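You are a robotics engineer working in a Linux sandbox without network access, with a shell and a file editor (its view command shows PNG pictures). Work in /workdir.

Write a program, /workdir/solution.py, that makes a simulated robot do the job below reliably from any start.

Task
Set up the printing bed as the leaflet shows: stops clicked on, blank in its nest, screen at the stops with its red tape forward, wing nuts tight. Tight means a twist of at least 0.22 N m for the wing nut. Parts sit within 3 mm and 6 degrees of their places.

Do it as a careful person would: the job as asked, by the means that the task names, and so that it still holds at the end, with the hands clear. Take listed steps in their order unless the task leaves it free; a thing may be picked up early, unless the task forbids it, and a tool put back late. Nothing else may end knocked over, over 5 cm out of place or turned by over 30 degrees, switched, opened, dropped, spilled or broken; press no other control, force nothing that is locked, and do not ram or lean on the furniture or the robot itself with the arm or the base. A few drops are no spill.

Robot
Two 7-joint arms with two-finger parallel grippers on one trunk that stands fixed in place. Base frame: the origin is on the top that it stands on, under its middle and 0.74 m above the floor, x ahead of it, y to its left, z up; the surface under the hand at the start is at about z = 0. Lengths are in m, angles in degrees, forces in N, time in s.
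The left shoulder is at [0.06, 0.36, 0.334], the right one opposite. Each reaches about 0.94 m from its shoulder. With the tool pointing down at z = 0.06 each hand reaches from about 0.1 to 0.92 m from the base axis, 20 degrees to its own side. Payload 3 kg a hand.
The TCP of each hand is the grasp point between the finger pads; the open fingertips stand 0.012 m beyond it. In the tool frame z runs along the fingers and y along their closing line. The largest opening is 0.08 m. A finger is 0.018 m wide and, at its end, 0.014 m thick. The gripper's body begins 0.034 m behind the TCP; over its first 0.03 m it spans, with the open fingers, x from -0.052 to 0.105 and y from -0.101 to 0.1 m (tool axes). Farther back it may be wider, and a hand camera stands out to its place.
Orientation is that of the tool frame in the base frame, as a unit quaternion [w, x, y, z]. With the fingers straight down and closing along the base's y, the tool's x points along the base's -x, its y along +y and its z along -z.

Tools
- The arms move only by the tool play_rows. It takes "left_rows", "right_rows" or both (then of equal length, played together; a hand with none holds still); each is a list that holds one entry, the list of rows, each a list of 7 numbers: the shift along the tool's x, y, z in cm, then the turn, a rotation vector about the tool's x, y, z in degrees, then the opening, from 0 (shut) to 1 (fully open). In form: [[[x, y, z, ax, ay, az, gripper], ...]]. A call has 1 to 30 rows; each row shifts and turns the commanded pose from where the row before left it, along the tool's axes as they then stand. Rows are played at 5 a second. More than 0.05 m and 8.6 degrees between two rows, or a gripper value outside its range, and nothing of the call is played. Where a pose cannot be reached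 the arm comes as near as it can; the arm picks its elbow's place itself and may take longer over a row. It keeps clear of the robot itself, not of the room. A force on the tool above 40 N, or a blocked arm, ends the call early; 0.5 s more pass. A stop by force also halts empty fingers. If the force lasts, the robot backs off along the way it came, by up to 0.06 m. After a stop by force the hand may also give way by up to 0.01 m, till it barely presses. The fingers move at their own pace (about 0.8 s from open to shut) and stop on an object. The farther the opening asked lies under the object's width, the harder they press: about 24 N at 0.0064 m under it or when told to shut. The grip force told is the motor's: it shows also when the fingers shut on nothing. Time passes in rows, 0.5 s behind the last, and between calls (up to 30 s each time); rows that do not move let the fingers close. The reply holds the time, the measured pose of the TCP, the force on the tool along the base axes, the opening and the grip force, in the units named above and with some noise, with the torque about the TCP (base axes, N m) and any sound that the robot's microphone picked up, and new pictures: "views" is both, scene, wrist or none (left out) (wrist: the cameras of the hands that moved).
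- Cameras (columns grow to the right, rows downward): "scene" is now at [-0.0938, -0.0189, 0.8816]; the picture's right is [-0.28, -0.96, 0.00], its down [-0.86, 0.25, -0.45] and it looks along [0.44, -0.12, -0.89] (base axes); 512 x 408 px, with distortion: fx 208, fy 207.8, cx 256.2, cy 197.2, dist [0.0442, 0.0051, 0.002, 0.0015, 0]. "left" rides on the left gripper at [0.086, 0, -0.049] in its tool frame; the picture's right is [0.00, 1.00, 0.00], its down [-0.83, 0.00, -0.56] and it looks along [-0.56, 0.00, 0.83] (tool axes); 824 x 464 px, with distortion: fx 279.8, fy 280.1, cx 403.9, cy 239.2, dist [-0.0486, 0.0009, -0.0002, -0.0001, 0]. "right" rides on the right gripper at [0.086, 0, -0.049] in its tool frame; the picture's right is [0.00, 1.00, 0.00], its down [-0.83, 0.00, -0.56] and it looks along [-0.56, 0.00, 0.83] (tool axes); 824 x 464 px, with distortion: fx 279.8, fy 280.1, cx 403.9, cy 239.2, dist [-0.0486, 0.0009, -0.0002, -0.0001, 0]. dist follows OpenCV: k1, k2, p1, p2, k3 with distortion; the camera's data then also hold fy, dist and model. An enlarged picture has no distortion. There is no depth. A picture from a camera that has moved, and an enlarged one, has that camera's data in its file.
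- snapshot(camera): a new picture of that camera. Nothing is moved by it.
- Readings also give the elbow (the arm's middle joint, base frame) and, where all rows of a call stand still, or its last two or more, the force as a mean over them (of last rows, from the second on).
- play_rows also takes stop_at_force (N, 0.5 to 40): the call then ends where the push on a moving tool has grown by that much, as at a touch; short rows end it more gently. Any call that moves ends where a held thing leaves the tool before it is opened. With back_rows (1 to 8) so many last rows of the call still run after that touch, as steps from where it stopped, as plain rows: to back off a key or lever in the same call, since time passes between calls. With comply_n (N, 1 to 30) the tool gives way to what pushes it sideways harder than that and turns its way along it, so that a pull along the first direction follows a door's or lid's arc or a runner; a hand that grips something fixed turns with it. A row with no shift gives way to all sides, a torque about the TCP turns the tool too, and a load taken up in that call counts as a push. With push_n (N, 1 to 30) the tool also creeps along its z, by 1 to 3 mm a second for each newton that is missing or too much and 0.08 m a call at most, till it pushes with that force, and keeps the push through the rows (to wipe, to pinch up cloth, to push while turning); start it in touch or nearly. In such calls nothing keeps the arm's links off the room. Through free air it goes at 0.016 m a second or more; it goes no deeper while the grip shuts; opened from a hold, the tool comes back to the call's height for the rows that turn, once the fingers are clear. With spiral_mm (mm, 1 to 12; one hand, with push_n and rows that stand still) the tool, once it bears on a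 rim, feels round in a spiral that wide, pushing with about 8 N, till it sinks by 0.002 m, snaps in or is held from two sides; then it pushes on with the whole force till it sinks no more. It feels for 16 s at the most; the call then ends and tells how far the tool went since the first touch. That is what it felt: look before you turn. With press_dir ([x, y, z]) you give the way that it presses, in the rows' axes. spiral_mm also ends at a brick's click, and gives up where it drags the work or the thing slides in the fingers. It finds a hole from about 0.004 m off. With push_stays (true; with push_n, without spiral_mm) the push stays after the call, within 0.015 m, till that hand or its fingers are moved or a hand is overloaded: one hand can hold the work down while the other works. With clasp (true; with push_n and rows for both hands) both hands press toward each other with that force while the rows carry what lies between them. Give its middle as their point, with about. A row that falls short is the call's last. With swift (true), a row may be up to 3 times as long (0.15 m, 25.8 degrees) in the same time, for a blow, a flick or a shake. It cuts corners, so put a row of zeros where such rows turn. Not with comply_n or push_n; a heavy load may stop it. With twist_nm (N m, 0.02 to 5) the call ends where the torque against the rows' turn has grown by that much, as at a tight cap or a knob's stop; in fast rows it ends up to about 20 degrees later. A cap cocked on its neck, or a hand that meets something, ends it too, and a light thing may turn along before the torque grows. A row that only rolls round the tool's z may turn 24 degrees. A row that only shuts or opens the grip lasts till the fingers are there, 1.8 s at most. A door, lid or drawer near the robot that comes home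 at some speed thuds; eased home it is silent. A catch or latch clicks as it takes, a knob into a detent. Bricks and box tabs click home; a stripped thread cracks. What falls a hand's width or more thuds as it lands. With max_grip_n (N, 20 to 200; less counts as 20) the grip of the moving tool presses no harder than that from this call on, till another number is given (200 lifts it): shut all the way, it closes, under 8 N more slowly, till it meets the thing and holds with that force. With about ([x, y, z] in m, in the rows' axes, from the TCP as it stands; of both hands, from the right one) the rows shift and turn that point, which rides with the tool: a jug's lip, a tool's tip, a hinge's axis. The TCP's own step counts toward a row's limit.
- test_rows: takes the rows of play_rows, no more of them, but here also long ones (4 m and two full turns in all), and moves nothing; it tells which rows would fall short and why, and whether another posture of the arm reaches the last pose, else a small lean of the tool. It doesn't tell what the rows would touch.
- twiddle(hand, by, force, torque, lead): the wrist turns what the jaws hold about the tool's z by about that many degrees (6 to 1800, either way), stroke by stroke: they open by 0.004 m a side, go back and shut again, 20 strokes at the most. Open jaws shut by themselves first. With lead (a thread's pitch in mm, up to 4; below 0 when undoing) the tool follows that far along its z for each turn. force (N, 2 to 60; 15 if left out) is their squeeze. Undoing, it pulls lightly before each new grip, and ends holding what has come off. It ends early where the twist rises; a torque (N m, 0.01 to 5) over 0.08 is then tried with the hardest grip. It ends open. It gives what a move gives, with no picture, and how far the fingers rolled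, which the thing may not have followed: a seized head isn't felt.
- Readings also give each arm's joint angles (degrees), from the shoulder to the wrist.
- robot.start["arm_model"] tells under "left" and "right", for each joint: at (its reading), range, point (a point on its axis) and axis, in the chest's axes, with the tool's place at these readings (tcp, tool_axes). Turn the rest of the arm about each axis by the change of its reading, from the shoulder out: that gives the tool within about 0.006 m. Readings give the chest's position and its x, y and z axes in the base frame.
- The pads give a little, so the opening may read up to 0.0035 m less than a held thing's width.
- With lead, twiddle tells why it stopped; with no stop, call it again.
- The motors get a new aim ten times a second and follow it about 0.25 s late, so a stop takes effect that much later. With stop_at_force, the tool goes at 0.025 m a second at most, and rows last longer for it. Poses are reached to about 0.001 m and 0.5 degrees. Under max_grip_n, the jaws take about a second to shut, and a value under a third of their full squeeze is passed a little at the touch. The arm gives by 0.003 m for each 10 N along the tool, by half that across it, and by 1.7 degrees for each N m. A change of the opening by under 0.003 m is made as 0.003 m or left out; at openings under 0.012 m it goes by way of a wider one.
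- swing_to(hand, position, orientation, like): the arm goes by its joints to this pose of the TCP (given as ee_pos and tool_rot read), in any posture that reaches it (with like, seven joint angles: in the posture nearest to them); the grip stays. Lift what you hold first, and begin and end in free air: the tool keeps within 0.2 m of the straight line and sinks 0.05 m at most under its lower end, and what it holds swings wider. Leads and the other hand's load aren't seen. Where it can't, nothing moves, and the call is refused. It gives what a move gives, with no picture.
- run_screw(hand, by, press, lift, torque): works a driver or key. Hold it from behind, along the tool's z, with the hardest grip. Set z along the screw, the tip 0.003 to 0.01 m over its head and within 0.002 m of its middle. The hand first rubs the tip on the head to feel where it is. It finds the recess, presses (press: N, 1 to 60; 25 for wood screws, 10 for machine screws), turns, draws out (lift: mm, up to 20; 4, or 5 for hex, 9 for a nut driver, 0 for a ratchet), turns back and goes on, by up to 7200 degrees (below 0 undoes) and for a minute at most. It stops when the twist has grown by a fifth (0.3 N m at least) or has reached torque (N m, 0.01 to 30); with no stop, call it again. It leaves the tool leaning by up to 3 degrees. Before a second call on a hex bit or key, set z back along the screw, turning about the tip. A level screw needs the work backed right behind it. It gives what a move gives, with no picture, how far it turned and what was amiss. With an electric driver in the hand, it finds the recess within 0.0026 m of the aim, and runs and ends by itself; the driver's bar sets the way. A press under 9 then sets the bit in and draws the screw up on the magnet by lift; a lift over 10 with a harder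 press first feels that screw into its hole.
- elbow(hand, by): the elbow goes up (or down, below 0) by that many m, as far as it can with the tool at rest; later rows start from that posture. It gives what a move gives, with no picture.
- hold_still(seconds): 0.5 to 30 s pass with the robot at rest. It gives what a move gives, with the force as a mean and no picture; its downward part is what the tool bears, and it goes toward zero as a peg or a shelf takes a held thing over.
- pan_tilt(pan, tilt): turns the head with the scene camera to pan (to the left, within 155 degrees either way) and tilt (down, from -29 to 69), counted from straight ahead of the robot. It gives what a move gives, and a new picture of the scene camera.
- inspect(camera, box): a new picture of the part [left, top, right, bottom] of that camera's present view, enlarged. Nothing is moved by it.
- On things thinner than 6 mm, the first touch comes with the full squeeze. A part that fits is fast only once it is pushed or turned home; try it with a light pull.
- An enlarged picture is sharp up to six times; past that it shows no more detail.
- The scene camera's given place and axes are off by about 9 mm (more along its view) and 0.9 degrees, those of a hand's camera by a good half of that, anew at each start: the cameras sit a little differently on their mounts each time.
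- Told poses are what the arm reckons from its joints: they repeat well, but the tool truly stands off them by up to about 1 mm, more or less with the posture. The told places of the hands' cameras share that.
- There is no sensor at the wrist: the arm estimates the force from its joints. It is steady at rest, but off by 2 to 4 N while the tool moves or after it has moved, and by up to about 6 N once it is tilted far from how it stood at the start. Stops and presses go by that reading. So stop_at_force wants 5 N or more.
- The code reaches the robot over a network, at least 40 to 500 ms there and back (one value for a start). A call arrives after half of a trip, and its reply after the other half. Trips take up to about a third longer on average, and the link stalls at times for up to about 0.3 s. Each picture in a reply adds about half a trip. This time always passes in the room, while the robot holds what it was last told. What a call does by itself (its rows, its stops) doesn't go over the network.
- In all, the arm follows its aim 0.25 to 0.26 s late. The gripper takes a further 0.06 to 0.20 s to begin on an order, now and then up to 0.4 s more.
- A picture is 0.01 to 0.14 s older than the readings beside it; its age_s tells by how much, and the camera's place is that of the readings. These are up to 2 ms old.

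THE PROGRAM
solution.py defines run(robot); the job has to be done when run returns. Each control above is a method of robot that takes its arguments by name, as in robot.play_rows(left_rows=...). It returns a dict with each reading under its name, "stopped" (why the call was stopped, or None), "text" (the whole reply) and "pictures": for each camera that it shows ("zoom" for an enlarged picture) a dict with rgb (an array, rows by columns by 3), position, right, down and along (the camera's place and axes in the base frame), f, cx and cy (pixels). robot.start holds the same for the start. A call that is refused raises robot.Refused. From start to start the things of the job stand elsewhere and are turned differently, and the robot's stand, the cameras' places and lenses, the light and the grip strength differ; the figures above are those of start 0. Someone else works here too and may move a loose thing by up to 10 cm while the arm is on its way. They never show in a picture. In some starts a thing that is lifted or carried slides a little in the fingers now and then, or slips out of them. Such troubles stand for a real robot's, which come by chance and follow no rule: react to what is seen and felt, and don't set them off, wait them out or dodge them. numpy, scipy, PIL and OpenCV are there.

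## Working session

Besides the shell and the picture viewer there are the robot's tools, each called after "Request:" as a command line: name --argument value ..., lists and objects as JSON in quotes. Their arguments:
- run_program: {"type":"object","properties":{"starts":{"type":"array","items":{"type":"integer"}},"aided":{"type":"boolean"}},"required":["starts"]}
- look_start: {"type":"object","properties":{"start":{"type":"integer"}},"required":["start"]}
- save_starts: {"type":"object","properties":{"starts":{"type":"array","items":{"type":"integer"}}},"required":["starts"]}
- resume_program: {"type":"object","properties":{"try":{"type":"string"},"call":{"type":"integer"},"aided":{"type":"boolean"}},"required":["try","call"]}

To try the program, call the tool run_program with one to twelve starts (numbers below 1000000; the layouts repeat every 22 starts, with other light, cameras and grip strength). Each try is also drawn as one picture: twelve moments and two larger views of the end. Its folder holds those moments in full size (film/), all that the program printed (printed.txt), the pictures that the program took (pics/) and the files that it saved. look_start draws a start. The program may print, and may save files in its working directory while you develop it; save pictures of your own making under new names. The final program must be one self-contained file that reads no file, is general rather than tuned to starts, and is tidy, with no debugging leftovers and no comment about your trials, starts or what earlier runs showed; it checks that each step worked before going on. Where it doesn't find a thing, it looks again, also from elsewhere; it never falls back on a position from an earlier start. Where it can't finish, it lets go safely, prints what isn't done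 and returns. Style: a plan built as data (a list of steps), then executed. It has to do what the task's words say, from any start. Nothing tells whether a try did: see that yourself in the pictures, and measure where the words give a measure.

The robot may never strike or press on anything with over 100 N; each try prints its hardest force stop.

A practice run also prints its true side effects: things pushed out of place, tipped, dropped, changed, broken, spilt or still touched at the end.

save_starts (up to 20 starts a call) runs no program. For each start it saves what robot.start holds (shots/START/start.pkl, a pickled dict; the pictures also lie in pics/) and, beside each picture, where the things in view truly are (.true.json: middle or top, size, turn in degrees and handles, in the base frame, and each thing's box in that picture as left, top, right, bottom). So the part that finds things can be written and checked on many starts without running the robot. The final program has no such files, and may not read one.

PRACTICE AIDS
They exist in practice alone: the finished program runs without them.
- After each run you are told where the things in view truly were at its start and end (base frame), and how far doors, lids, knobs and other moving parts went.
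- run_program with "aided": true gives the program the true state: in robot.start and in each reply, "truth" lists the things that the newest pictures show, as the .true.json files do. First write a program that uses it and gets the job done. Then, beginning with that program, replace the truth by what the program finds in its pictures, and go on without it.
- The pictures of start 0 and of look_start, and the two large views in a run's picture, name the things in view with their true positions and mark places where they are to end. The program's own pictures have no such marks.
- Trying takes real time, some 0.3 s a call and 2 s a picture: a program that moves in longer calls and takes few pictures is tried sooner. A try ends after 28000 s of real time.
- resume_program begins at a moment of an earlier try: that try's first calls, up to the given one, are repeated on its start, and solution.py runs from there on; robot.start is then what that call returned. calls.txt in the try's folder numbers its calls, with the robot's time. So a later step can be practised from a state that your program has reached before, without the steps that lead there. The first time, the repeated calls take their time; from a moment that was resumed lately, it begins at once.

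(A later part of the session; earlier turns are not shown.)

View /tmp/m.png

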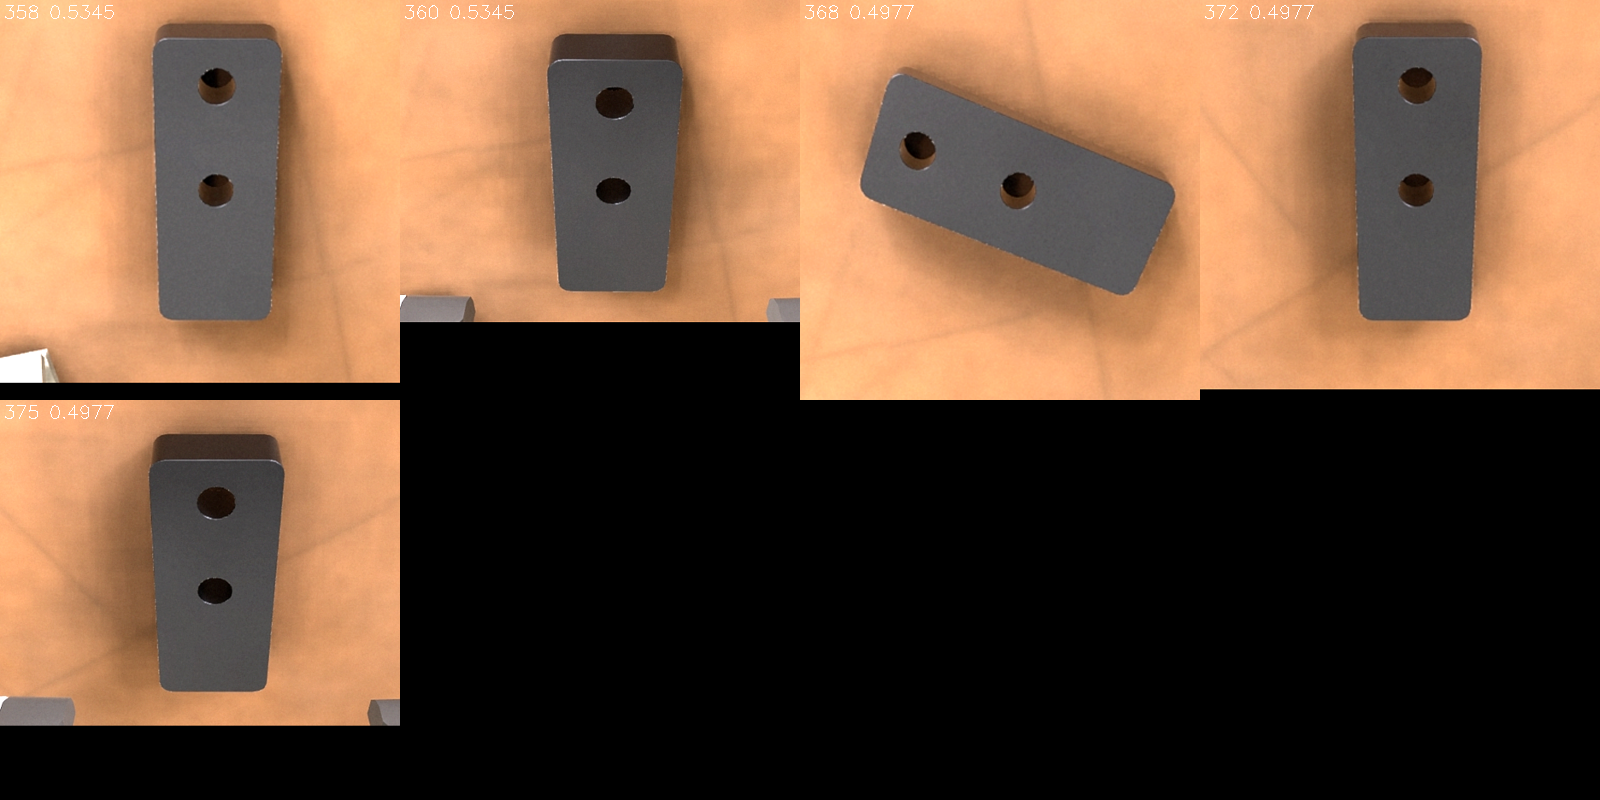

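```bash
cd /workdir; wc -l src/*.py; cat src/10_geometry.py src/20_parts.py src/25_kinds.py src/27_steps.py
```

```text
  166 src/10_geometry.py
   53 src/20_parts.py
  153 src/25_kinds.py
   38 src/27_steps.py
  121 src/30_view.py
   46 src/35_fit.py
  185 src/36_find.py
  240 src/40_arm.py
  133 src/50_plan.py
  230 src/60_crew.py
  249 src/70_hands.py
  247 src/80_job.py
   13 src/90_main.py
 1874 total
import functools
import itertools
import operator
from typing import NamedTuple

import cv2
import numpy as np
from scipy import ndimage
from scipy.spatial import ConvexHull
from scipy.spatial.transform import Rotation

MM = 0.001
X, Y, Z = np.eye(3)


# ---------------------------------------------------------------- poses and solids

def shift(x=0.0, y=0.0, z=0.0):
    pose = np.eye(4)
    pose[:3, 3] = x, y, z
    return pose


def turn(axis, degrees):
    pose = np.eye(4)
    pose[:3, :3] = Rotation.from_rotvec(np.radians(degrees) * np.asarray(axis)).as_matrix()
    return pose


def nudge(step):
    """The pose made of a shift (m) and a rotation vector (rad)."""
    pose = shift(*step[:3])
    pose[:3, :3] = Rotation.from_rotvec(step[3:]).as_matrix()
    return pose


def step_of(pose):
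    return np.r_[pose[:3, 3], Rotation.from_matrix(pose[:3, :3]).as_rotvec()]


def inverse(pose):
    return np.linalg.inv(pose)


def moved(pose, points):
    return np.asarray(points, float) @ pose[:3, :3].T + pose[:3, 3]


def flat(x, y, yaw, z=0.0):
    return shift(x, y, z) @ turn(Z, yaw)


def yaw_of(pose):
    return float(np.degrees(np.arctan2(-pose[0, 1], pose[1, 1])))


def apart(a, b):
    """Distance (m) and angle (degrees) between two poses."""
    step = step_of(inverse(a) @ b)
    return np.linalg.norm(step[:3]), np.degrees(np.linalg.norm(step[3:]))


def angle_between(a, b):
    return float(np.degrees(np.arccos(np.clip(np.dot(a, b), -1, 1))))


def tool_at(point, yaw, pitch=0.0):
    """Fingers down; a positive pitch leans the hand so that its camera rises."""
    return flat(point[0], point[1], yaw, point[2]) @ turn(Y, 180 + pitch)


def raised(pose, height):
    return shift(z=height) @ pose


class Solid:
    """A convex body, given by its corners in mm. Of a plain one only the outline shows."""

    def __init__(self, corners, plain=False):
        points = np.asarray(corners, float) * MM
        hull = ConvexHull(points)
        self.corners = points[hull.vertices]
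        self.planes = np.unique(hull.equations.round(7), axis=0)
        edges = []
        for face, (triangle, others) in enumerate(zip(hull.simplices, hull.neighbors)):
            for k, other in enumerate(others):
                first, second = hull.equations[face, :3], hull.equations[other, :3]
                if face < other and first @ second < 0.9999:
                    edges.append([*points[np.delete(triangle, k)], first, second])
        self.edges = np.array(edges)
        self.creases = ((self.edges[:, 2] * self.edges[:, 3]).sum(1) < 0.8) & (not plain)

    def hides(self, points, eye):
        start = points @ self.planes[:, :3].T + self.planes[:, 3] + 0.03 * MM
        rate = (eye - points) @ self.planes[:, :3].T
        cut = -start / np.where(np.abs(rate) < 1e-12, 1e-12, rate)
        enter = np.where(rate <= -1e-12, cut, 0).max(1)
        leave = np.where(rate > -1e-12, cut, 1).min(1)
        return np.maximum(enter, 0) < np.minimum(leave, 1)


def box(x0, x1, y0, y1, z0, z1, plain=False):
    return Solid(list(itertools.product((x0, x1), (y0, y1), (z0, z1))), plain)


def circle(x, y, z, radius, sides=32):
    a = np.arange(sides) * 2 * np.pi / sides
    return np.c_[x + radius * np.cos(a), y + radius * np.sin(a), np.full(sides, z)]


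def post(x, y, radius, z0, z1, chamfer=0.0):
    rings = [(z0, radius), (z1 - chamfer, radius), (z1, radius - chamfer)]
    return Solid(np.vstack([circle(x, y, z, r) for z, r in rings]), plain=chamfer > 0)


def oblong(x0, x1, y0, y1, z):
    return [(x0, y0, z), (x1, y0, z), (x1, y1, z), (x0, y1, z)]


def rim(corners, normal):
    """Edges of a closed line (mm) that is drawn on a face with this normal."""
    points = np.asarray(corners, float) * MM
    normals = np.tile(np.asarray(normal, float), (len(points), 1))
    return np.stack([points, np.roll(points, 1, 0), normals, normals], 1)


class Shape:
    """Convex solids and lines on their faces."""

    def __init__(self, solids, rims=()):
        self.solids, self.rims = list(solids), list(rims)
        self.corners = np.vstack([s.corners for s in solids])
        self.edges = np.concatenate([s.edges for s in solids] + list(rims))
        self.drawn = np.concatenate([s.creases for s in solids] + [np.ones(len(r), bool) for r in rims])

    def joined(self, other, pose):
        """This shape with another one on it."""
        solids = [Solid(moved(pose, s.corners) / MM, not s.creases.any()) for s in other.solids]
        rims = [np.concatenate([moved(pose, r[:, :2]), r[:, 2:] @ pose[:3, :3].T], 1) for r in other.rims]
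        return Shape(self.solids + solids, self.rims + rims)

    def marked(self, line):
        """This shape with nothing drawn but the given line."""
        shape = Shape(self.solids, [line])
        shape.edges, shape.drawn = line, np.ones(len(line), bool)
        return shape

    def hides(self, points, eye):
        return np.any([s.hides(points, eye) for s in self.solids], 0)

    def outline(self, eye, spacing):
        """Points on the edges that show from the eye, and the edges' directions there."""
        start, end, first, second = self.edges.transpose(1, 0, 2)
        front = ((eye - start) * first).sum(1) > 0, ((eye - start) * second).sum(1) > 0
        seen = (front[0] != front[1]) | (front[0] & self.drawn)
        if not seen.any():
            return np.zeros((0, 3)), np.zeros((0, 3))
        start, along = start[seen], (end - start)[seen]
        length = np.linalg.norm(along, axis=1)
        ends = np.cumsum(length)
        marks = np.arange(spacing / 2, ends[-1], spacing)
        edge = np.searchsorted(ends, marks)
        share = 1 - (ends[edge] - marks) / length[edge]
        points = start[edge] + along[edge] * share[:, None]
        free = ~self.hides(points, eye)
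        return points[free], (along / length[:, None])[edge][free]


# ---------------------------------------------------------------- the parts (mm)
# The bed's frame: origin on the bench under the nest's middle, the rail toward +y.

PLATE, PADS, RAIL, PIN_TOP, STUD_TOP = 21.0, 27.8, 47.0, 35.0, 74.0
PINS = [(-104.6, 0.0), (-60.0, -74.6), (60.0, -74.6)]
STUDS = [(-60.0, 78.1), (60.0, 78.1)]
HEEL, BLOCK = 21.0, 12.0
SIDES = (-1, 1)

BED = Shape(
    [box(-138.9, 138.9, -92.4, 115.7, 0, PLATE, plain=True), box(-109.8, 109.8, 66, 110.7, PLATE, RAIL - 0.4)]
    + [box(a * 60.85, a * 63.8, -31.3, 31.3, PLATE, PLATE + 2.45, plain=True) for a in SIDES]
    + [box(a * 20.1, a * 60.85, b * 28.3, b * 31.3, PLATE, PLATE + 2.45, plain=True) for a in SIDES for b in SIDES]
    + [box(a * 79.2, a * 92.8, b * 49.2, b * 62.8, PLATE, PADS - 0.2, plain=True) for a in SIDES for b in SIDES]
    + [post(x, y, 3, PLATE, PIN_TOP - 0.5, chamfer=1) for x, y in PINS]
    + [post(x, y, 3, RAIL, STUD_TOP - 0.8, chamfer=1) for x, y in STUDS]
    + [post(x, y + HEEL, 3, RAIL, RAIL + 10.5, chamfer=1) for x, y in STUDS])

STOP = Shape([post(0, 0, 9, -10, 10)], [rim(circle(0, 0, 10 * a, 3.2), a * Z) for a in SIDES])

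BLANK = Shape([box(-59.9, 59.9, -27.4, 27.4, -2.4, 2.4)])

WOOD = Shape([box(-50, 50, -22, 22, -BLOCK, 0)])
PATCH = Shape([box(-20, 20, -20, 20, 0, 22)])

TAPE = rim(oblong(-25, 25, -64, -48, 10), Z)[::2]
SCREEN = Shape([box(-95, 95, a * 47, a * 65, -10, 10) for a in SIDES]
               + [box(a * 77, a * 95, -47, 47, -10, 10) for a in SIDES]
               + [box(-80, 80, -50, 50, -9.9, -9.2, plain=True)],
               [rim(oblong(-69, 69, -38.5, 38.5, -9.2), Z), TAPE])

HEEL_HOLE = rim(circle(0, HEEL, 5, 3.5), Z)
STRAP = Shape([Solid(np.vstack([circle(9 * a, 27 * b, 5 * c, 3, 16)
                                for a in SIDES for b in SIDES for c in SIDES]), plain=True)],
              [rim(circle(0, 0, 5, 3.5), Z), HEEL_HOLE])

# A wing nut's frame: origin in the middle of its seat, z up the bore, the wings along y.
WING = [(6.5, 2.1), (17.6, 8.4), (17.6, 17.8), (16.8, 19.7), (14.8, 20.6), (10.9, 20.6), (6.8, 11.6)]
NUT = Shape([post(0, 0, 7.5, 0, 12)]
            + [Solid([(1.9 * b, a * y, z) for y, z in WING for b in SIDES]) for a in SIDES],
            [rim(circle(0, 0, 12, 3.4), Z), rim(circle(0, 0, 0, 3.4), -Z)])


def hand_shape(opening):
    """Fingers, body, side box and camera in the tool frame, for an opening in m."""
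    gap = opening / MM / 2
    fingers = [box(-9, 9, a * gap, a * (gap + 14), -9, 12) for a in SIDES]
    knuckles = [box(-10, 10, a * (gap + 8), a * (gap + 25), -34, -9) for a in SIDES]
    return Shape(fingers + knuckles + [
        box(-20, 20, -101, 101, -60, -34), box(-28, 28, -104, 104, -110, -60),
        box(-52, -25, -22, 22, -85, -46), box(80, 106, -16, 16, -85, -50), box(25, 113, -16, 16, -105, -63)])


# ---------------------------------------------------------------- how the parts lie, look and are held

def at(x, y, z):
    return shift(x * MM, y * MM, z * MM)


class Grasp(NamedTuple):
    """The tool's pose over a resting part, the width held, the opening on the way there, the pitch to set it down at.

    Its use is to "fit" the part to the bed, to "right" it, or to "shunt" it to a better place.
    Before the jaws shut the hand sinks on by `dip`, so that the fingertips touch the support.
    """
    tool: np.ndarray
    width: float
    gape: float
    use: str
    pitch: float
    cost: float
    dip: float


def pinches(x, y, tips, yaws, pitches, width, spare, use, flip=0, cost=0.0, back=0):
    """Grasps whose lowest finger corner stands `tips` mm high, over the point x, y or `back` mm short of it.

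    The hand's pitch changes by `flip` between taking the part up and setting it down.
    """
    grasps, (tips, dip) = [], (tips, 0) if tips else (1.5, 2)
    for yaw, pitch in itertools.product(yaws, pitches):
        sine, cosine = np.sin(np.radians(pitch)), np.cos(np.radians(pitch))
        ahead = (12 * sine - 9 * np.sign(pitch) * cosine) * min(1.0, abs(pitch) / 45) + back * np.sign(pitch)
        centre = np.array([ahead, 0, tips + 12 * cosine + 9 * abs(sine)]) * MM
        tool = at(x, y, 0) @ turn(Z, yaw) @ tool_at(centre, 0, pitch)
        grasps.append(Grasp(tool, width * MM, (width + spare) * MM, use, pitch + flip,
                            cost + abs(pitch) / 30, dip * MM))
    return grasps


def resting(shape, pose):
    """The pose, shifted so that the shape stands on the level with its middle over the origin."""
    corners = moved(pose, shape.corners)
    low, high = corners.min(0), corners.max(0)
    return shift(*-(low + high)[:2] / 2, -low[2]) @ pose


class Lie(NamedTuple):
    """A way to rest: the part's pose on its support, the turn after which it looks the same, its grasps."""
    pose: np.ndarray
    period: float
    grasps: list


class Kind(NamedTuple):
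    """`patch` is where its colour shows from above: half length, half width and height in mm."""
    name: str
    number: int
    shape: Shape
    colour: str
    patch: tuple
    lies: list
    mark: Shape = None


ROUND = range(0, 360, 30)

BEDS = Kind("bed", 1, BED, "plate", (139, 104, 21), [Lie(np.eye(4), 360, [])])

STOPS = Kind("stop", 3, STOP, "orange", (9, 9, 12), [
    Lie(at(0, 0, 10), 0, pinches(0, 0, 7.5, ROUND, [0], 18, 20, "fit")
        + pinches(0, 0, 6, ROUND, [-20, 22], 18, 20, "fit", cost=0.5)
        + pinches(0, 0, 3, ROUND, [-29, 45], 18, 20, "shunt")
        + pinches(0, 0, 2, ROUND, [52], 18, 20, "shunt", cost=3, back=4)),
    Lie(at(0, 0, 9) @ turn(Y, 90), 180,
        pinches(0, 0, 1.5, (0, 180), [45], 18, 20, "right", flip=-73)
        + pinches(0, 0, 1.5, (0, 180), [-28], 18, 20, "right", flip=73)
        + pinches(0, 0, 2, (0, 90, 180, 270), [0, -29, 45], 19, 20, "shunt")
        + pinches(0, 0, 2, ROUND, [-29, 52], 26, 20, "shunt", cost=5, back=2))])

BLANKS = Kind("blank", 1, BLANK, "white", (60, 27.5, 5), [
    Lie(at(0, 0, 2.5), 180, pinches(0, 0, 1, (0, 180), [0], 55, 22, "fit")
        + pinches(0, 0, 0.5, (0, 180), [-15, 20], 55, 22, "fit", cost=2)
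        + pinches(0, 0, 0.5, (0, 180), [-15, 20, 40], 55, 22, "shunt"))])

SCREENS = Kind("screen", 1, SCREEN, "blue", (69, 38.5, 1), [
    Lie(at(0, 0, 10), 180, pinches(0, -56, 3.5, (0, 180), (0, -15, 15, 30), 18, 22, "fit")
        + pinches(0, 56, 3.5, (0, 180), (0, 25), 18, 22, "shunt"))], SCREEN.marked(TAPE))

STRAPS = Kind("strap", 2, STRAP, "black", (12, 30, 8), [
    Lie(at(0, 0, 5), 180, pinches(0, 0, 2, (90, 270), (0, -15, 15, 30), 24, 22, "fit")
        + pinches(0, 0, 1.5, (90, 270), [-29, 45], 24, 22, "shunt")
        + pinches(0, 0, 2, (0, 180), (0, -29, 45), 60, 18, "shunt")),
    Lie(at(0, 0, 12) @ turn(Y, 90), 180,
        pinches(0, 0, 4, (0, 180), [40], 60, 18, "right", flip=-68)
        + pinches(0, 0, 4, (0, 180), [-25], 60, 18, "right", flip=68)
        + pinches(0, 0, 8, (90, 270), (0, -29, 45), 10, 20, "shunt")
        + pinches(0, 0, 4, (0, 180), [0], 60, 18, "shunt"))], STRAP.marked(HEEL_HOLE))

NUT_SHUNTS = (pinches(2.5, 0, 0, (0, 180), (0, -15, 15, -29, 30, 45), 36, 20, "shunt")
              + pinches(-2, 0, 0, (90, 270), (0, -29, 20, 45), 20, 22, "shunt", cost=2)
              + pinches(0, 0, 0, ROUND, (-29, 52), 36, 20, "shunt", cost=5)
              + pinches(0, 0, 0, ROUND, [52], 36, 20, "shunt", cost=6, back=4))
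NUT_FLIPS = (pinches(2.5, 0, 0, [0], [45], 36, 20, "right", flip=-72)
             + pinches(2.5, 0, 0, [0], [38], 36, 20, "right", flip=-65)
             + pinches(2.5, 0, 0, [180], [-27], 36, 20, "right", flip=70, cost=0.5))

NUTS = Kind("wing nut", 2, NUT, "metal", (12, 12, 9), [
    Lie(np.eye(4), 180, pinches(0, 0, 3.5, (90, 270), [0], 15, 22, "fit")
        + pinches(0, 0, 6, (0, 180), (0, -29, 45), 36, 20, "shunt")
        + pinches(0, 0, 2, (90, 270), [-29, 45], 15, 22, "shunt")),
    *(Lie(resting(NUT, turn(Y, 90) @ turn(Z, roll)), 360, NUT_FLIPS + NUT_SHUNTS) for roll in (0, -16, 16)),
    Lie(resting(NUT, turn(Y, 122)), 360,
        pinches(3.5, 0, 0, [0], (10, 25, 45), 36, 20, "right", flip=-38)
        + pinches(3.5, 0, 0, [180], (-25, -10, 5), 36, 20, "right", flip=38) + NUT_SHUNTS),
    Lie(resting(NUT, turn(Y, 180)), 180,
        pinches(0, 0, 0, (0, 180), [45], 36, 20, "right", flip=-73)
        + pinches(0, 0, 0, (0, 180), [-28], 36, 20, "right", flip=73) + NUT_SHUNTS)])

PARTS = (SCREENS, BLANKS, STRAPS, STOPS, NUTS)


class Thing:
    """A part that rests somewhere; `frame` stands under it, and is level unless the part leans on something."""

    def __init__(self, kind, lie, frame, quality=0.0):
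        self.kind, self.lie, self.frame, self.quality = kind, lie, frame, quality
        self.pose = frame @ lie.pose
        self.corners = moved(self.pose, kind.shape.corners)
        self.base = flat(*frame[:2, 3], yaw_of(frame), self.corners[:, 2].min())

    def grasps(self):
        """Its lie's grasps; where it leans, also the same ones with a hand that does not lean along."""
        grasps = list(self.lie.grasps)
        if angle_between(self.frame[:3, 2], Z) > 4:
            upright = np.eye(4)
            upright[:3, :3] = self.frame[:3, :3].T @ self.base[:3, :3]
            for grasp in self.lie.grasps:
                pivot = shift(*moved(grasp.tool, 6 * MM * Z))
                tool = pivot @ upright @ inverse(pivot) @ grasp.tool
                use = "shunt" if grasp.use == "fit" else grasp.use
                grasps.append(grasp._replace(tool=tool, use=use, cost=grasp.cost + 1))
        return grasps

    def snatches(self):
        """For a tight corner: pinches from every side and off its middle, with the jaws barely wider than it."""
        grasps = []
        for yaw, aside in itertools.product(range(0, 360, 15), (0, -6, 6)):
            corners = moved(inverse(self.base @ turn(Z, yaw)), self.corners) / MM
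            low, high = corners.min(0), corners.max(0)
            x, y, _ = moved(turn(Z, yaw), (low + high) / 2 + aside * X)
            if (high - low)[1] < 70:
                grasps += pinches(x, y, 0, [yaw], (0, -25, 35), (high - low)[1], 8, "shunt", cost=abs(aside) / 3)
        return [grasp._replace(tool=inverse(self.frame) @ self.base @ grasp.tool) for grasp in grasps]


# ---------------------------------------------------------------- the plan

class Step(NamedTuple):
    """A part and its seat on the bed.

    `way_in` leads from where the part is lined up down into the seat, in mm from the seat.
    It counts as in when it has come within `slack` mm; the jaws then open to `release` mm.
    `turns` are the turns about its axis that leave it as good, and `finish` is what ends the step.
    """
    name: str
    kind: Kind
    seat: np.ndarray
    way_in: list
    slack: float
    release: float
    turns: tuple = (0,)
    finish: str = "confirm"


ONTO_PIN = [(0, 0, 18), (0, 0, 15.5), (0, 0, 2.5)]
INTO_NEST = [(0, 0, 8), (0, 0, 4), (0, 0, -0.5)]
UP_TO_STOPS = [(1.5, -2, 24), (1.5, -2, 16), (1.5, 0.7, 15.5), (1.5, 0.7, 8), (0.8, 0.2, 1), (0, 0, -1)]
OVER_STUD = [(0, 0, 32), (0, 0, 28), (0, 0, -0.5)]
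ONTO_THREAD = [(0, 0, 22), (0, 0, 18), (0, 0, 7)]

PLAN = [
    Step("side stop", STOPS, at(*PINS[0], PLATE + 10), ONTO_PIN, 8, 34, ROUND, "click"),
    Step("first front stop", STOPS, at(*PINS[1], PLATE + 10), ONTO_PIN, 8, 34, ROUND, "click"),
    Step("second front stop", STOPS, at(*PINS[2], PLATE + 10), ONTO_PIN, 8, 34, ROUND, "click"),
    Step("blank", BLANKS, at(0, 0, PLATE + 2.5), INTO_NEST, 1.7, 68, (0, 180)),
    Step("screen", SCREENS, at(0, 0, PADS + 10), UP_TO_STOPS, 2.5, 34),
    Step("first strap", STRAPS, at(*STUDS[0], RAIL + 5.5), OVER_STUD, 4, 40),
    Step("second strap", STRAPS, at(*STUDS[1], RAIL + 5.5), OVER_STUD, 4, 40),
    Step("first wing nut", NUTS, at(*STUDS[0], RAIL + 10.7), ONTO_THREAD, 10.5, 48, ROUND, "screw_down"),
    Step("second wing nut", NUTS, at(*STUDS[1], RAIL + 10.7), ONTO_THREAD, 10.5, 48, ROUND, "screw_down"),
]
```

```bash
cd /workdir; cat src/30_view.py src/35_fit.py src/36_find.py
```

```text
# ---------------------------------------------------------------- pictures and edge fitting

def told_pose(picture):
    u, _, v = np.linalg.svd(np.c_[picture["right"], picture["down"], picture["along"]])
    pose = shift(*picture["position"])
    pose[:3, :3] = u @ v
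    return pose


class View:
    """A picture with its camera. `fix` is the camera's true seat in its told frame."""

    def __init__(self, picture, fix=np.eye(4), blockers=()):
        self.rgb = cv2.GaussianBlur(np.asarray(picture["rgb"], np.float32), (0, 0), 0.8)
        self.size = np.array(self.rgb.shape[1::-1])
        self.told, self.fix = told_pose(picture), fix
        self.focal = np.array([picture["f"], picture.get("fy", picture["f"])])
        self.centre = np.array([picture["cx"], picture["cy"]]) - 0.5
        self.bend = np.asarray(picture.get("dist", np.zeros(5)), float)
        self.blockers = list(blockers)

    @property
    def pose(self):
        return self.told @ self.fix

    def pixels(self, local):
        """Pixels of points in the camera's frame; far off for what it cannot see."""
        depth = np.maximum(local[..., 2], 1e-6)
        x, y = local[..., 0] / depth, local[..., 1] / depth
        r2 = np.minimum(x * x + y * y, 5.0)
        k1, k2, p1, p2, k3 = self.bend
        gain = 1 + r2 * (k1 + r2 * (k2 + r2 * k3))
        bent = np.stack([x * gain + 2 * p1 * x * y + p2 * (r2 + 2 * x * x),
                         y * gain + 2 * p2 * x * y + p1 * (r2 + 2 * y * y)], -1)
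        return np.where(r2[..., None] < 5.0, bent * self.focal + self.centre, -1e4)

    def project(self, points):
        return self.pixels(moved(inverse(self.pose), points))

    def inside(self, pixels, margin=2):
        return ((pixels >= margin) & (pixels <= self.size - 1 - margin)).all(-1)

    def blocked(self, points, bodies):
        hidden = np.zeros(len(points), bool)
        for shape, pose in bodies:
            back = inverse(pose)
            hidden |= shape.hides(moved(back, points), moved(back, self.pose[:3, 3]))
        return hidden

    def colours(self, pixels):
        grid = pixels.reshape(len(pixels), -1, 2).astype(np.float32)
        taken = cv2.remap(self.rgb, grid, None, cv2.INTER_LINEAR, borderMode=cv2.BORDER_REPLICATE)
        return taken.reshape(*pixels.shape[:-1], 3)

    def scale(self, point):
        """Pixels per metre at this point."""
        return self.focal[0] / max(moved(inverse(self.pose), point)[2], 0.03)


class Edges:
    """Where a shape's edges should show in a view, and where they do show."""

    STEP = 0.5

    def __init__(self, view, shape, pose, reach, others=()):
        self.view = view
        scale = view.scale(pose[:3, 3])
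        self.grain = max(1.0, scale * 0.2 * MM)
        reach = float(np.clip(reach * scale, 2.0, 40.0))
        points, along = shape.outline(moved(inverse(pose), view.pose[:3, 3]), 4 / scale)
        pixels = view.project(moved(pose, points))
        keep = view.inside(pixels, reach + 2)
        keep[keep] = ~view.blocked(moved(pose, points[keep]), view.blockers)
        self.possible = keep.sum()
        keep[keep] = ~view.blocked(moved(pose, points[keep]), others)
        self.points, pixels = points[keep], pixels[keep]
        tangent = view.project(moved(pose, self.points + along[keep] * 1e-4)) - pixels
        tangent /= np.linalg.norm(tangent, axis=1, keepdims=True) + 1e-12
        self.normal = tangent[:, ::-1] * [1, -1]
        self.found, self.strength, self.off = pixels, np.zeros(len(pixels)), np.zeros(len(pixels))
        if len(pixels):
            self.search(pixels, tangent, reach)

    def search(self, pixels, tangent, reach):
        span = np.arange(-reach - 1.5, reach + 1.51, self.STEP)
        line = pixels[:, None] + span[:, None] * self.normal[:, None]
        profile = sum(self.view.colours(line + k * tangent[:, None]) for k in (-1.5, 0, 1.5)) / 3
        slope = np.linalg.norm(profile[:, 4:] - profile[:, :-4], axis=2)
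        level = profile.mean((1, 2))[:, None] + 30
        slope, span = slope / level, span[2:-2]
        peak = (slope[:, 1:-1] >= slope[:, :-2]) & (slope[:, 1:-1] >= slope[:, 2:])
        merit = peak * np.sqrt(slope[:, 1:-1]) * np.exp(-0.5 * (span[1:-1] / (0.7 * reach)) ** 2)
        best, row = merit.argmax(1) + 1, np.arange(len(pixels))
        before, top, after = slope[row, best - 1], slope[row, best], slope[row, best + 1]
        fine = np.clip(0.5 * (before - after) / (before - 2 * top + after - 1e-9), -0.5, 0.5)
        self.off = span[best] + fine * self.STEP
        self.found = pixels + self.off[:, None] * self.normal
        self.strength = np.clip((top - 0.04) / 0.16, 0, 1) * (merit.max(1) > 0)

    def misses(self, pose, fix=None):
        camera = self.view.pose if fix is None else self.view.told @ fix
        pixels = self.view.pixels(moved(inverse(camera) @ pose, self.points))
        return ((pixels - self.found) * self.normal).sum(1)


def robust_step(misses, strength, start, spread, width):
    """Least squares that ignores outliers and keeps each unknown within about its spread."""
    free = np.flatnonzero(spread > 0)
    values = start.copy()
    base = misses(values)
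    probes = np.eye(len(values))[free] * 1e-5
    slopes = np.stack([(misses(values + p) - base) / 1e-5 for p in probes], 1)
    step = np.zeros(len(free))
    for loosen in (3, 2, 1, 1, 1):
        weight = strength / (1 + ((base + slopes @ step) / (width * loosen)) ** 2) ** 2 / 4
        normal = slopes.T @ (slopes * weight[:, None]) + np.diag(spread[free] ** -2.0)
        step = -np.linalg.solve(normal, slopes.T @ (weight * base) + start[free] / spread[free] ** 2)
    values[free] += step
    return values


ON_BENCH = np.array([0.02, 0.02, 0, 0, 0, 0.5])


class Fit:
    """A shape's pose, drawn to the edges in some views. It may move about `frame` by `spread`.

    `quality` tells how well its edges show, and `bared` the share of them that the others leave in sight.
    """

    def __init__(self, views, shape, pose, spread=ON_BENCH, reaches=(5, 3, 1.5, 0.8), frame=None, others=()):
        frame = shift(*pose[:3, 3]) if frame is None else frame
        within, values = inverse(frame) @ pose, np.zeros(6)
        self.pose, self.quality, self.bared = pose, 0.0, 0.0
        for reach in reaches:
            edges = [Edges(view, shape, self.pose, reach * MM, others) for view in views]
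            strength = np.concatenate([e.strength for e in edges])
            if len(strength) < 8:
                return

            def misses(step):
                return np.concatenate([e.misses(frame @ nudge(step) @ within) / e.grain for e in edges])

            values = robust_step(misses, strength, values, spread, max(0.8, 0.6 * reach))
            self.pose = frame @ nudge(values) @ within
        self.bared = len(strength) / sum(e.possible for e in edges)
        self.quality = float(np.mean(strength * np.exp(-0.5 * (misses(values) / 0.8) ** 2)))


def calibrate(views, bed, doubt):
    """The bed's pose and the camera's true seat that together explain views from several sides."""
    spread = np.r_[doubt, doubt, 0.0003, 0.002, 0.002, 5 * doubt, [0.005] * 3, [0.012] * 3]
    values = np.zeros(12)
    for reach in (8, 6, 4, 2.5, 1.5, 1, 1):
        edges = [Edges(view, BED, bed @ nudge(values[:6]), reach * MM) for view in views]

        def misses(step):
            return np.concatenate([e.misses(bed @ nudge(step[:6]), nudge(step[6:])) for e in edges])

        strength = np.concatenate([e.strength for e in edges])
        values = robust_step(misses, strength, values, spread, max(0.7, 0.6 * reach))
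        for view in views:
            view.fix = nudge(values[6:])
    quality = float(np.mean(strength * np.exp(-0.5 * (misses(values) / 0.8) ** 2)))
    return bed @ nudge(values[:6]), nudge(values[6:]), quality


# ---------------------------------------------------------------- finding things by their colour

CELL = 2 * MM
QUALITY = operator.attrgetter("quality")
SURE, CERTAIN = 0.4, 0.55


def ramp(values, low, high):
    return np.clip((values - low) / (high - low), 0, 1)


def tones(rgb):
    """Warmth, greenness and lightness, as logarithms."""
    red, green, blue = np.moveaxis(np.log(rgb + 8), -1, 0)
    return np.stack([(red - blue) / 2, green - (red + blue) / 2, green], -1)


def bench_tone(view):
    pixels = tones(view.rgb[::4, ::4]).reshape(-1, 3)
    warmth = np.percentile(pixels[:, 0], 80)
    return np.median(pixels[np.abs(pixels[:, 0] - warmth) < 0.09], 0)


def evidence(colour, tone):
    """How well tones, taken against the bench's, suit a colour."""
    warm, green, light = np.moveaxis(tone, -1, 0)
    grey = ramp(warm, -0.1, -0.2) * ramp(warm, -0.54, -0.44)
    return {
        "plate": lambda: grey * ramp(green, 0.015, 0.045) * ramp(light, -0.6, -0.3),
        "blue": lambda: ramp(warm, -0.42, -0.54),
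        "white": lambda: grey * ramp(light, 0.25, 0.5) * ramp(green, 0.07, 0.04),
        "black": lambda: grey * ramp(light, 0.1, -0.15) * ramp(green, 0.06, 0.03),
        "orange": lambda: ramp(warm, 0.05, 0.13) * ramp(green, -0.25, -0.15),
        "metal": lambda: ramp(warm, -0.06, -0.16) * ramp(warm, -0.5, -0.42) * ramp(np.abs(green), 0.06, 0.035),
        "bench": lambda: ramp(np.abs(warm), 0.11, 0.07) * ramp(np.abs(green), 0.07, 0.045),
    }[colour]()


def ground(area, cell, z):
    """A level grid of points (x by y by 3) over the area x0, x1, y0, y1."""
    x, y = np.meshgrid(np.arange(*area[:2], cell), np.arange(*area[2:], cell), indexing="ij")
    return np.stack([x, y, np.full_like(x, z)], -1)


def covered(view, bodies, margin):
    """The part of the picture that these bodies take up."""
    mask = np.zeros(view.rgb.shape[:2], np.uint8)
    for shape, pose in bodies:
        for solid in shape.solids:
            pixels = view.project(moved(pose, solid.corners))
            pixels = pixels[(np.abs(pixels) < 5000).all(1)]
            if len(pixels) > 2:
                cv2.fillConvexPoly(mask, cv2.convexHull(pixels.round().astype(np.int32)), 1)
    return cv2.dilate(mask, np.ones((2 * margin + 1,) * 2, np.uint8))


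def from_above(view, points, known):
    """The tones at the points, taken against the bench's, and which points show beside the known bodies."""
    pixels = view.project(points)
    shown = view.inside(pixels)
    column, row = np.where(shown[..., None], pixels, 0).round().astype(int).transpose(2, 0, 1)
    shown &= covered(view, [*view.blockers, *known], 4)[row, column] == 0
    return tones(view.colours(pixels)) - bench_tone(view), shown


def stencil(kind, yaw):
    """Weights over the kind's patch of colour and over a band round it."""
    length, width = np.array(kind.patch[:2]) * MM
    reach = np.ceil((np.hypot(length, width) + 20 * MM) / CELL) * CELL
    points = moved(turn(Z, -yaw), ground((-reach, reach + CELL / 2) * 2, CELL, 0))
    x, y = points[..., 0], points[..., 1]
    beyond = np.hypot(x, y) - length if length == width else np.maximum(np.abs(x) - length, np.abs(y) - width)
    inner, outer = beyond < 0, (beyond > 9 * MM) & (beyond < 18 * MM)
    if kind is BEDS:
        rail = (np.abs(x) < 105 * MM) & (np.abs(y - 76 * MM) < 18 * MM)
        inner, outer = inner & ~rail & ((np.abs(x) > 105 * MM) | (y < 40 * MM)), outer | rail
    return np.float32(inner / inner.sum()), np.float32(outer / outer.sum())


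def sightings(view, kind, area, least, known=()):
    """Places in the area, best first, where the view shows a patch like this kind's: score, point, yaw."""
    points = ground(area, CELL, kind.patch[2] * MM)
    tone, shown = from_above(view, points, known)
    shade = np.float32(evidence(kind.colour, tone) * shown)
    stray = np.float32(shade + 0.35 * (1 - ramp(tone[..., 0], -0.15, -0.08) * shown))
    step = 360 if kind.patch[0] == kind.patch[1] else 7.5 if kind.patch[0] > 50 else 15
    yaws = np.arange(0, kind.lies[0].period or 360, step)
    scores = np.array([cv2.filter2D(shade, -1, inner) - cv2.filter2D(stray, -1, outer)
                       for inner, outer in (stencil(kind, yaw) for yaw in yaws)])
    best, found = ndimage.gaussian_filter(scores.max(0), 0.7), []
    while best.max() > least and len(found) < 8:
        place = np.unravel_index(best.argmax(), best.shape)
        found.append((best[place], points[place], yaws[scores[:, place[0], place[1]].argmax()]))
        best[np.linalg.norm(points - points[place], axis=2) < (min(kind.patch[:2]) + 12) * MM] = -1
    return found


def settle(views, thing, reaches, others=()):
    """The thing, drawn to its edges while it stays on its support."""
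    spread = np.array([0.02, 0.02, 0, 0, 0, 0.5 if thing.lie.period else 0])
    fit = Fit(views, thing.kind.shape, thing.pose, spread, reaches, thing.base, others)
    return Thing(thing.kind, thing.lie, fit.pose @ inverse(thing.lie.pose), fit.quality * min(1, fit.bared / 0.7))


def leaning(view, thing, tilt, reaches, others):
    """The thing, tilted and drawn to its edges, with its lowest corner kept on the support."""
    shape, middle = thing.kind.shape, shift(*thing.corners.mean(0)) @ turn(Z, yaw_of(thing.frame))
    spread = np.array([0.02, 0.02, 0.005, 0.3, 0.3, 0.5])
    pose = Fit([view], shape, middle @ tilt @ inverse(middle) @ thing.pose, spread, reaches, middle, others).pose
    corners = moved(pose, shape.corners)
    low = corners[corners[:, 2].argmin()]
    sight = low - view.pose[:3, 3]
    pose = shift(*sight * (thing.base[2, 3] - low[2]) / sight[2]) @ pose
    rests = [(lie, pose @ turn(Z, yaw) @ inverse(lie.pose)) for lie in thing.kind.lies for yaw in (0, 180)]
    lie, frame = max(rests, key=lambda rest: rest[1][2, 2])
    return settle([view], Thing(thing.kind, lie, frame), (1.5, 0.8), others)


def is_beside(thing, others, gap):
    """Whether one of the other bodies stands up within this distance of the thing."""
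    points = moved(thing.pose, skin(thing.kind.shape.solids, 8 * MM))
    points[:, 2] = np.maximum(points[:, 2], thing.base[2, 3] + 1.5 * MM)
    room = Room(list(others))
    tops = room.halves[:, 2] - room.backs[:, 2, 3]
    return room.to_boxes(points, tops > thing.base[2, 3] + 1 * MM).min(initial=1.0) < gap


def oriented(views, thing, others=()):
    """Of a thing and its half-turned twin, the one whose mark shows."""
    if thing.kind.mark is None:
        return thing
    twins = [thing, Thing(thing.kind, thing.lie, thing.frame @ turn(Z, 180), thing.quality)]
    return max(twins, key=lambda twin: Fit(views, thing.kind.mark, twin.pose, np.full(6, 1e-4), (0.6,), None, others).quality)


def recognise(view, kind, frames, others=()):
    """The best way in which a thing of this kind, resting at about one of the frames, explains the view."""
    guesses = []
    for frame, lie in itertools.product(frames, kind.lies):
        yaws = range(0, lie.period or 1, 30) if kind.patch[0] == kind.patch[1] else [0]
        guesses += [Thing(kind, lie, frame @ turn(Z, yaw)) for yaw in yaws]
    size = max(kind.patch[:2]) / 10
    rough, fine = (4 + size, 3 + size / 2, 2.5), (3, 2, 1.2, 0.8)
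    guesses = sorted((settle([view], guess, rough, others) for guess in guesses), key=QUALITY)[-4:]
    guesses = [settle([view], guess, fine, others) for guess in guesses]
    best = max(guesses, key=QUALITY)
    if best.quality < CERTAIN and is_beside(best, others, 12 * MM):
        tilts = [turn(axis, degrees) for axis in (X, Y) for degrees in (-28, -12, 12, 28)]
        rivals = (leaning(view, guess, tilt, rough + fine, others) for guess in guesses for tilt in tilts)
        best = max([best, *(rival for rival in rivals
                            if rival.quality > best.quality + 0.08 and is_beside(rival, others, 3 * MM))], key=QUALITY)
    return oriented([view], best, others)


class Land:
    """The bench as the views show it: its walls, and a bound on the height of whatever else stands on it."""

    AREA, CELL = (-0.2, 1.1, -1.2, 1.4), 0.01

    def __init__(self, views, known):
        points = ground(self.AREA, self.CELL, 0)
        bare = seen = np.zeros(points.shape[:2], bool)
        for view in views:
            tone, shown = from_above(view, points, known)
            bare, seen = bare | shown & (evidence("bench", tone) > 0.3), seen | shown
        square = np.ones((3, 3), bool)
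        bare = ndimage.binary_opening(ndimage.binary_closing(bare), square)
        labels, _ = ndimage.label(bare | ~seen & ndimage.binary_fill_holes(seen))
        bare &= labels == np.bincount(labels[bare]).argmax()
        x, y = points[bare].T[:2] / MM
        (right, left), front = np.percentile(y, [0.1, 99.9]), x.max()
        self.walls = Shape([box(-300, 1500, left, left + 500, 0, 1500), box(-300, 1500, right - 500, right, 0, 1500),
                            box(front, front + 500, -1500, 1500, 0, 1500)])
        taken = ndimage.binary_opening(seen & ~bare & (points[..., 0] > 0.25), square)
        broad = ndimage.binary_opening(taken, np.ones((12, 12), bool))
        sloping = np.minimum(1.45 * self.CELL * np.cumsum(broad, 0), 0.28) * broad
        height = np.maximum(0.03 * (taken & ~ndimage.binary_dilation(broad, square, 2)), sloping)
        levels = np.arange(0, 0.46, self.CELL)
        self.field = self.CELL * (ndimage.distance_transform_edt(levels >= height[..., None]) - 0.7)

    def gaps(self, points):
        cells = (points - [*self.AREA[::2], 0]) / self.CELL
        return ndimage.map_coordinates(self.field, np.moveaxis(cells, -1, 0), order=1, mode="nearest")
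```

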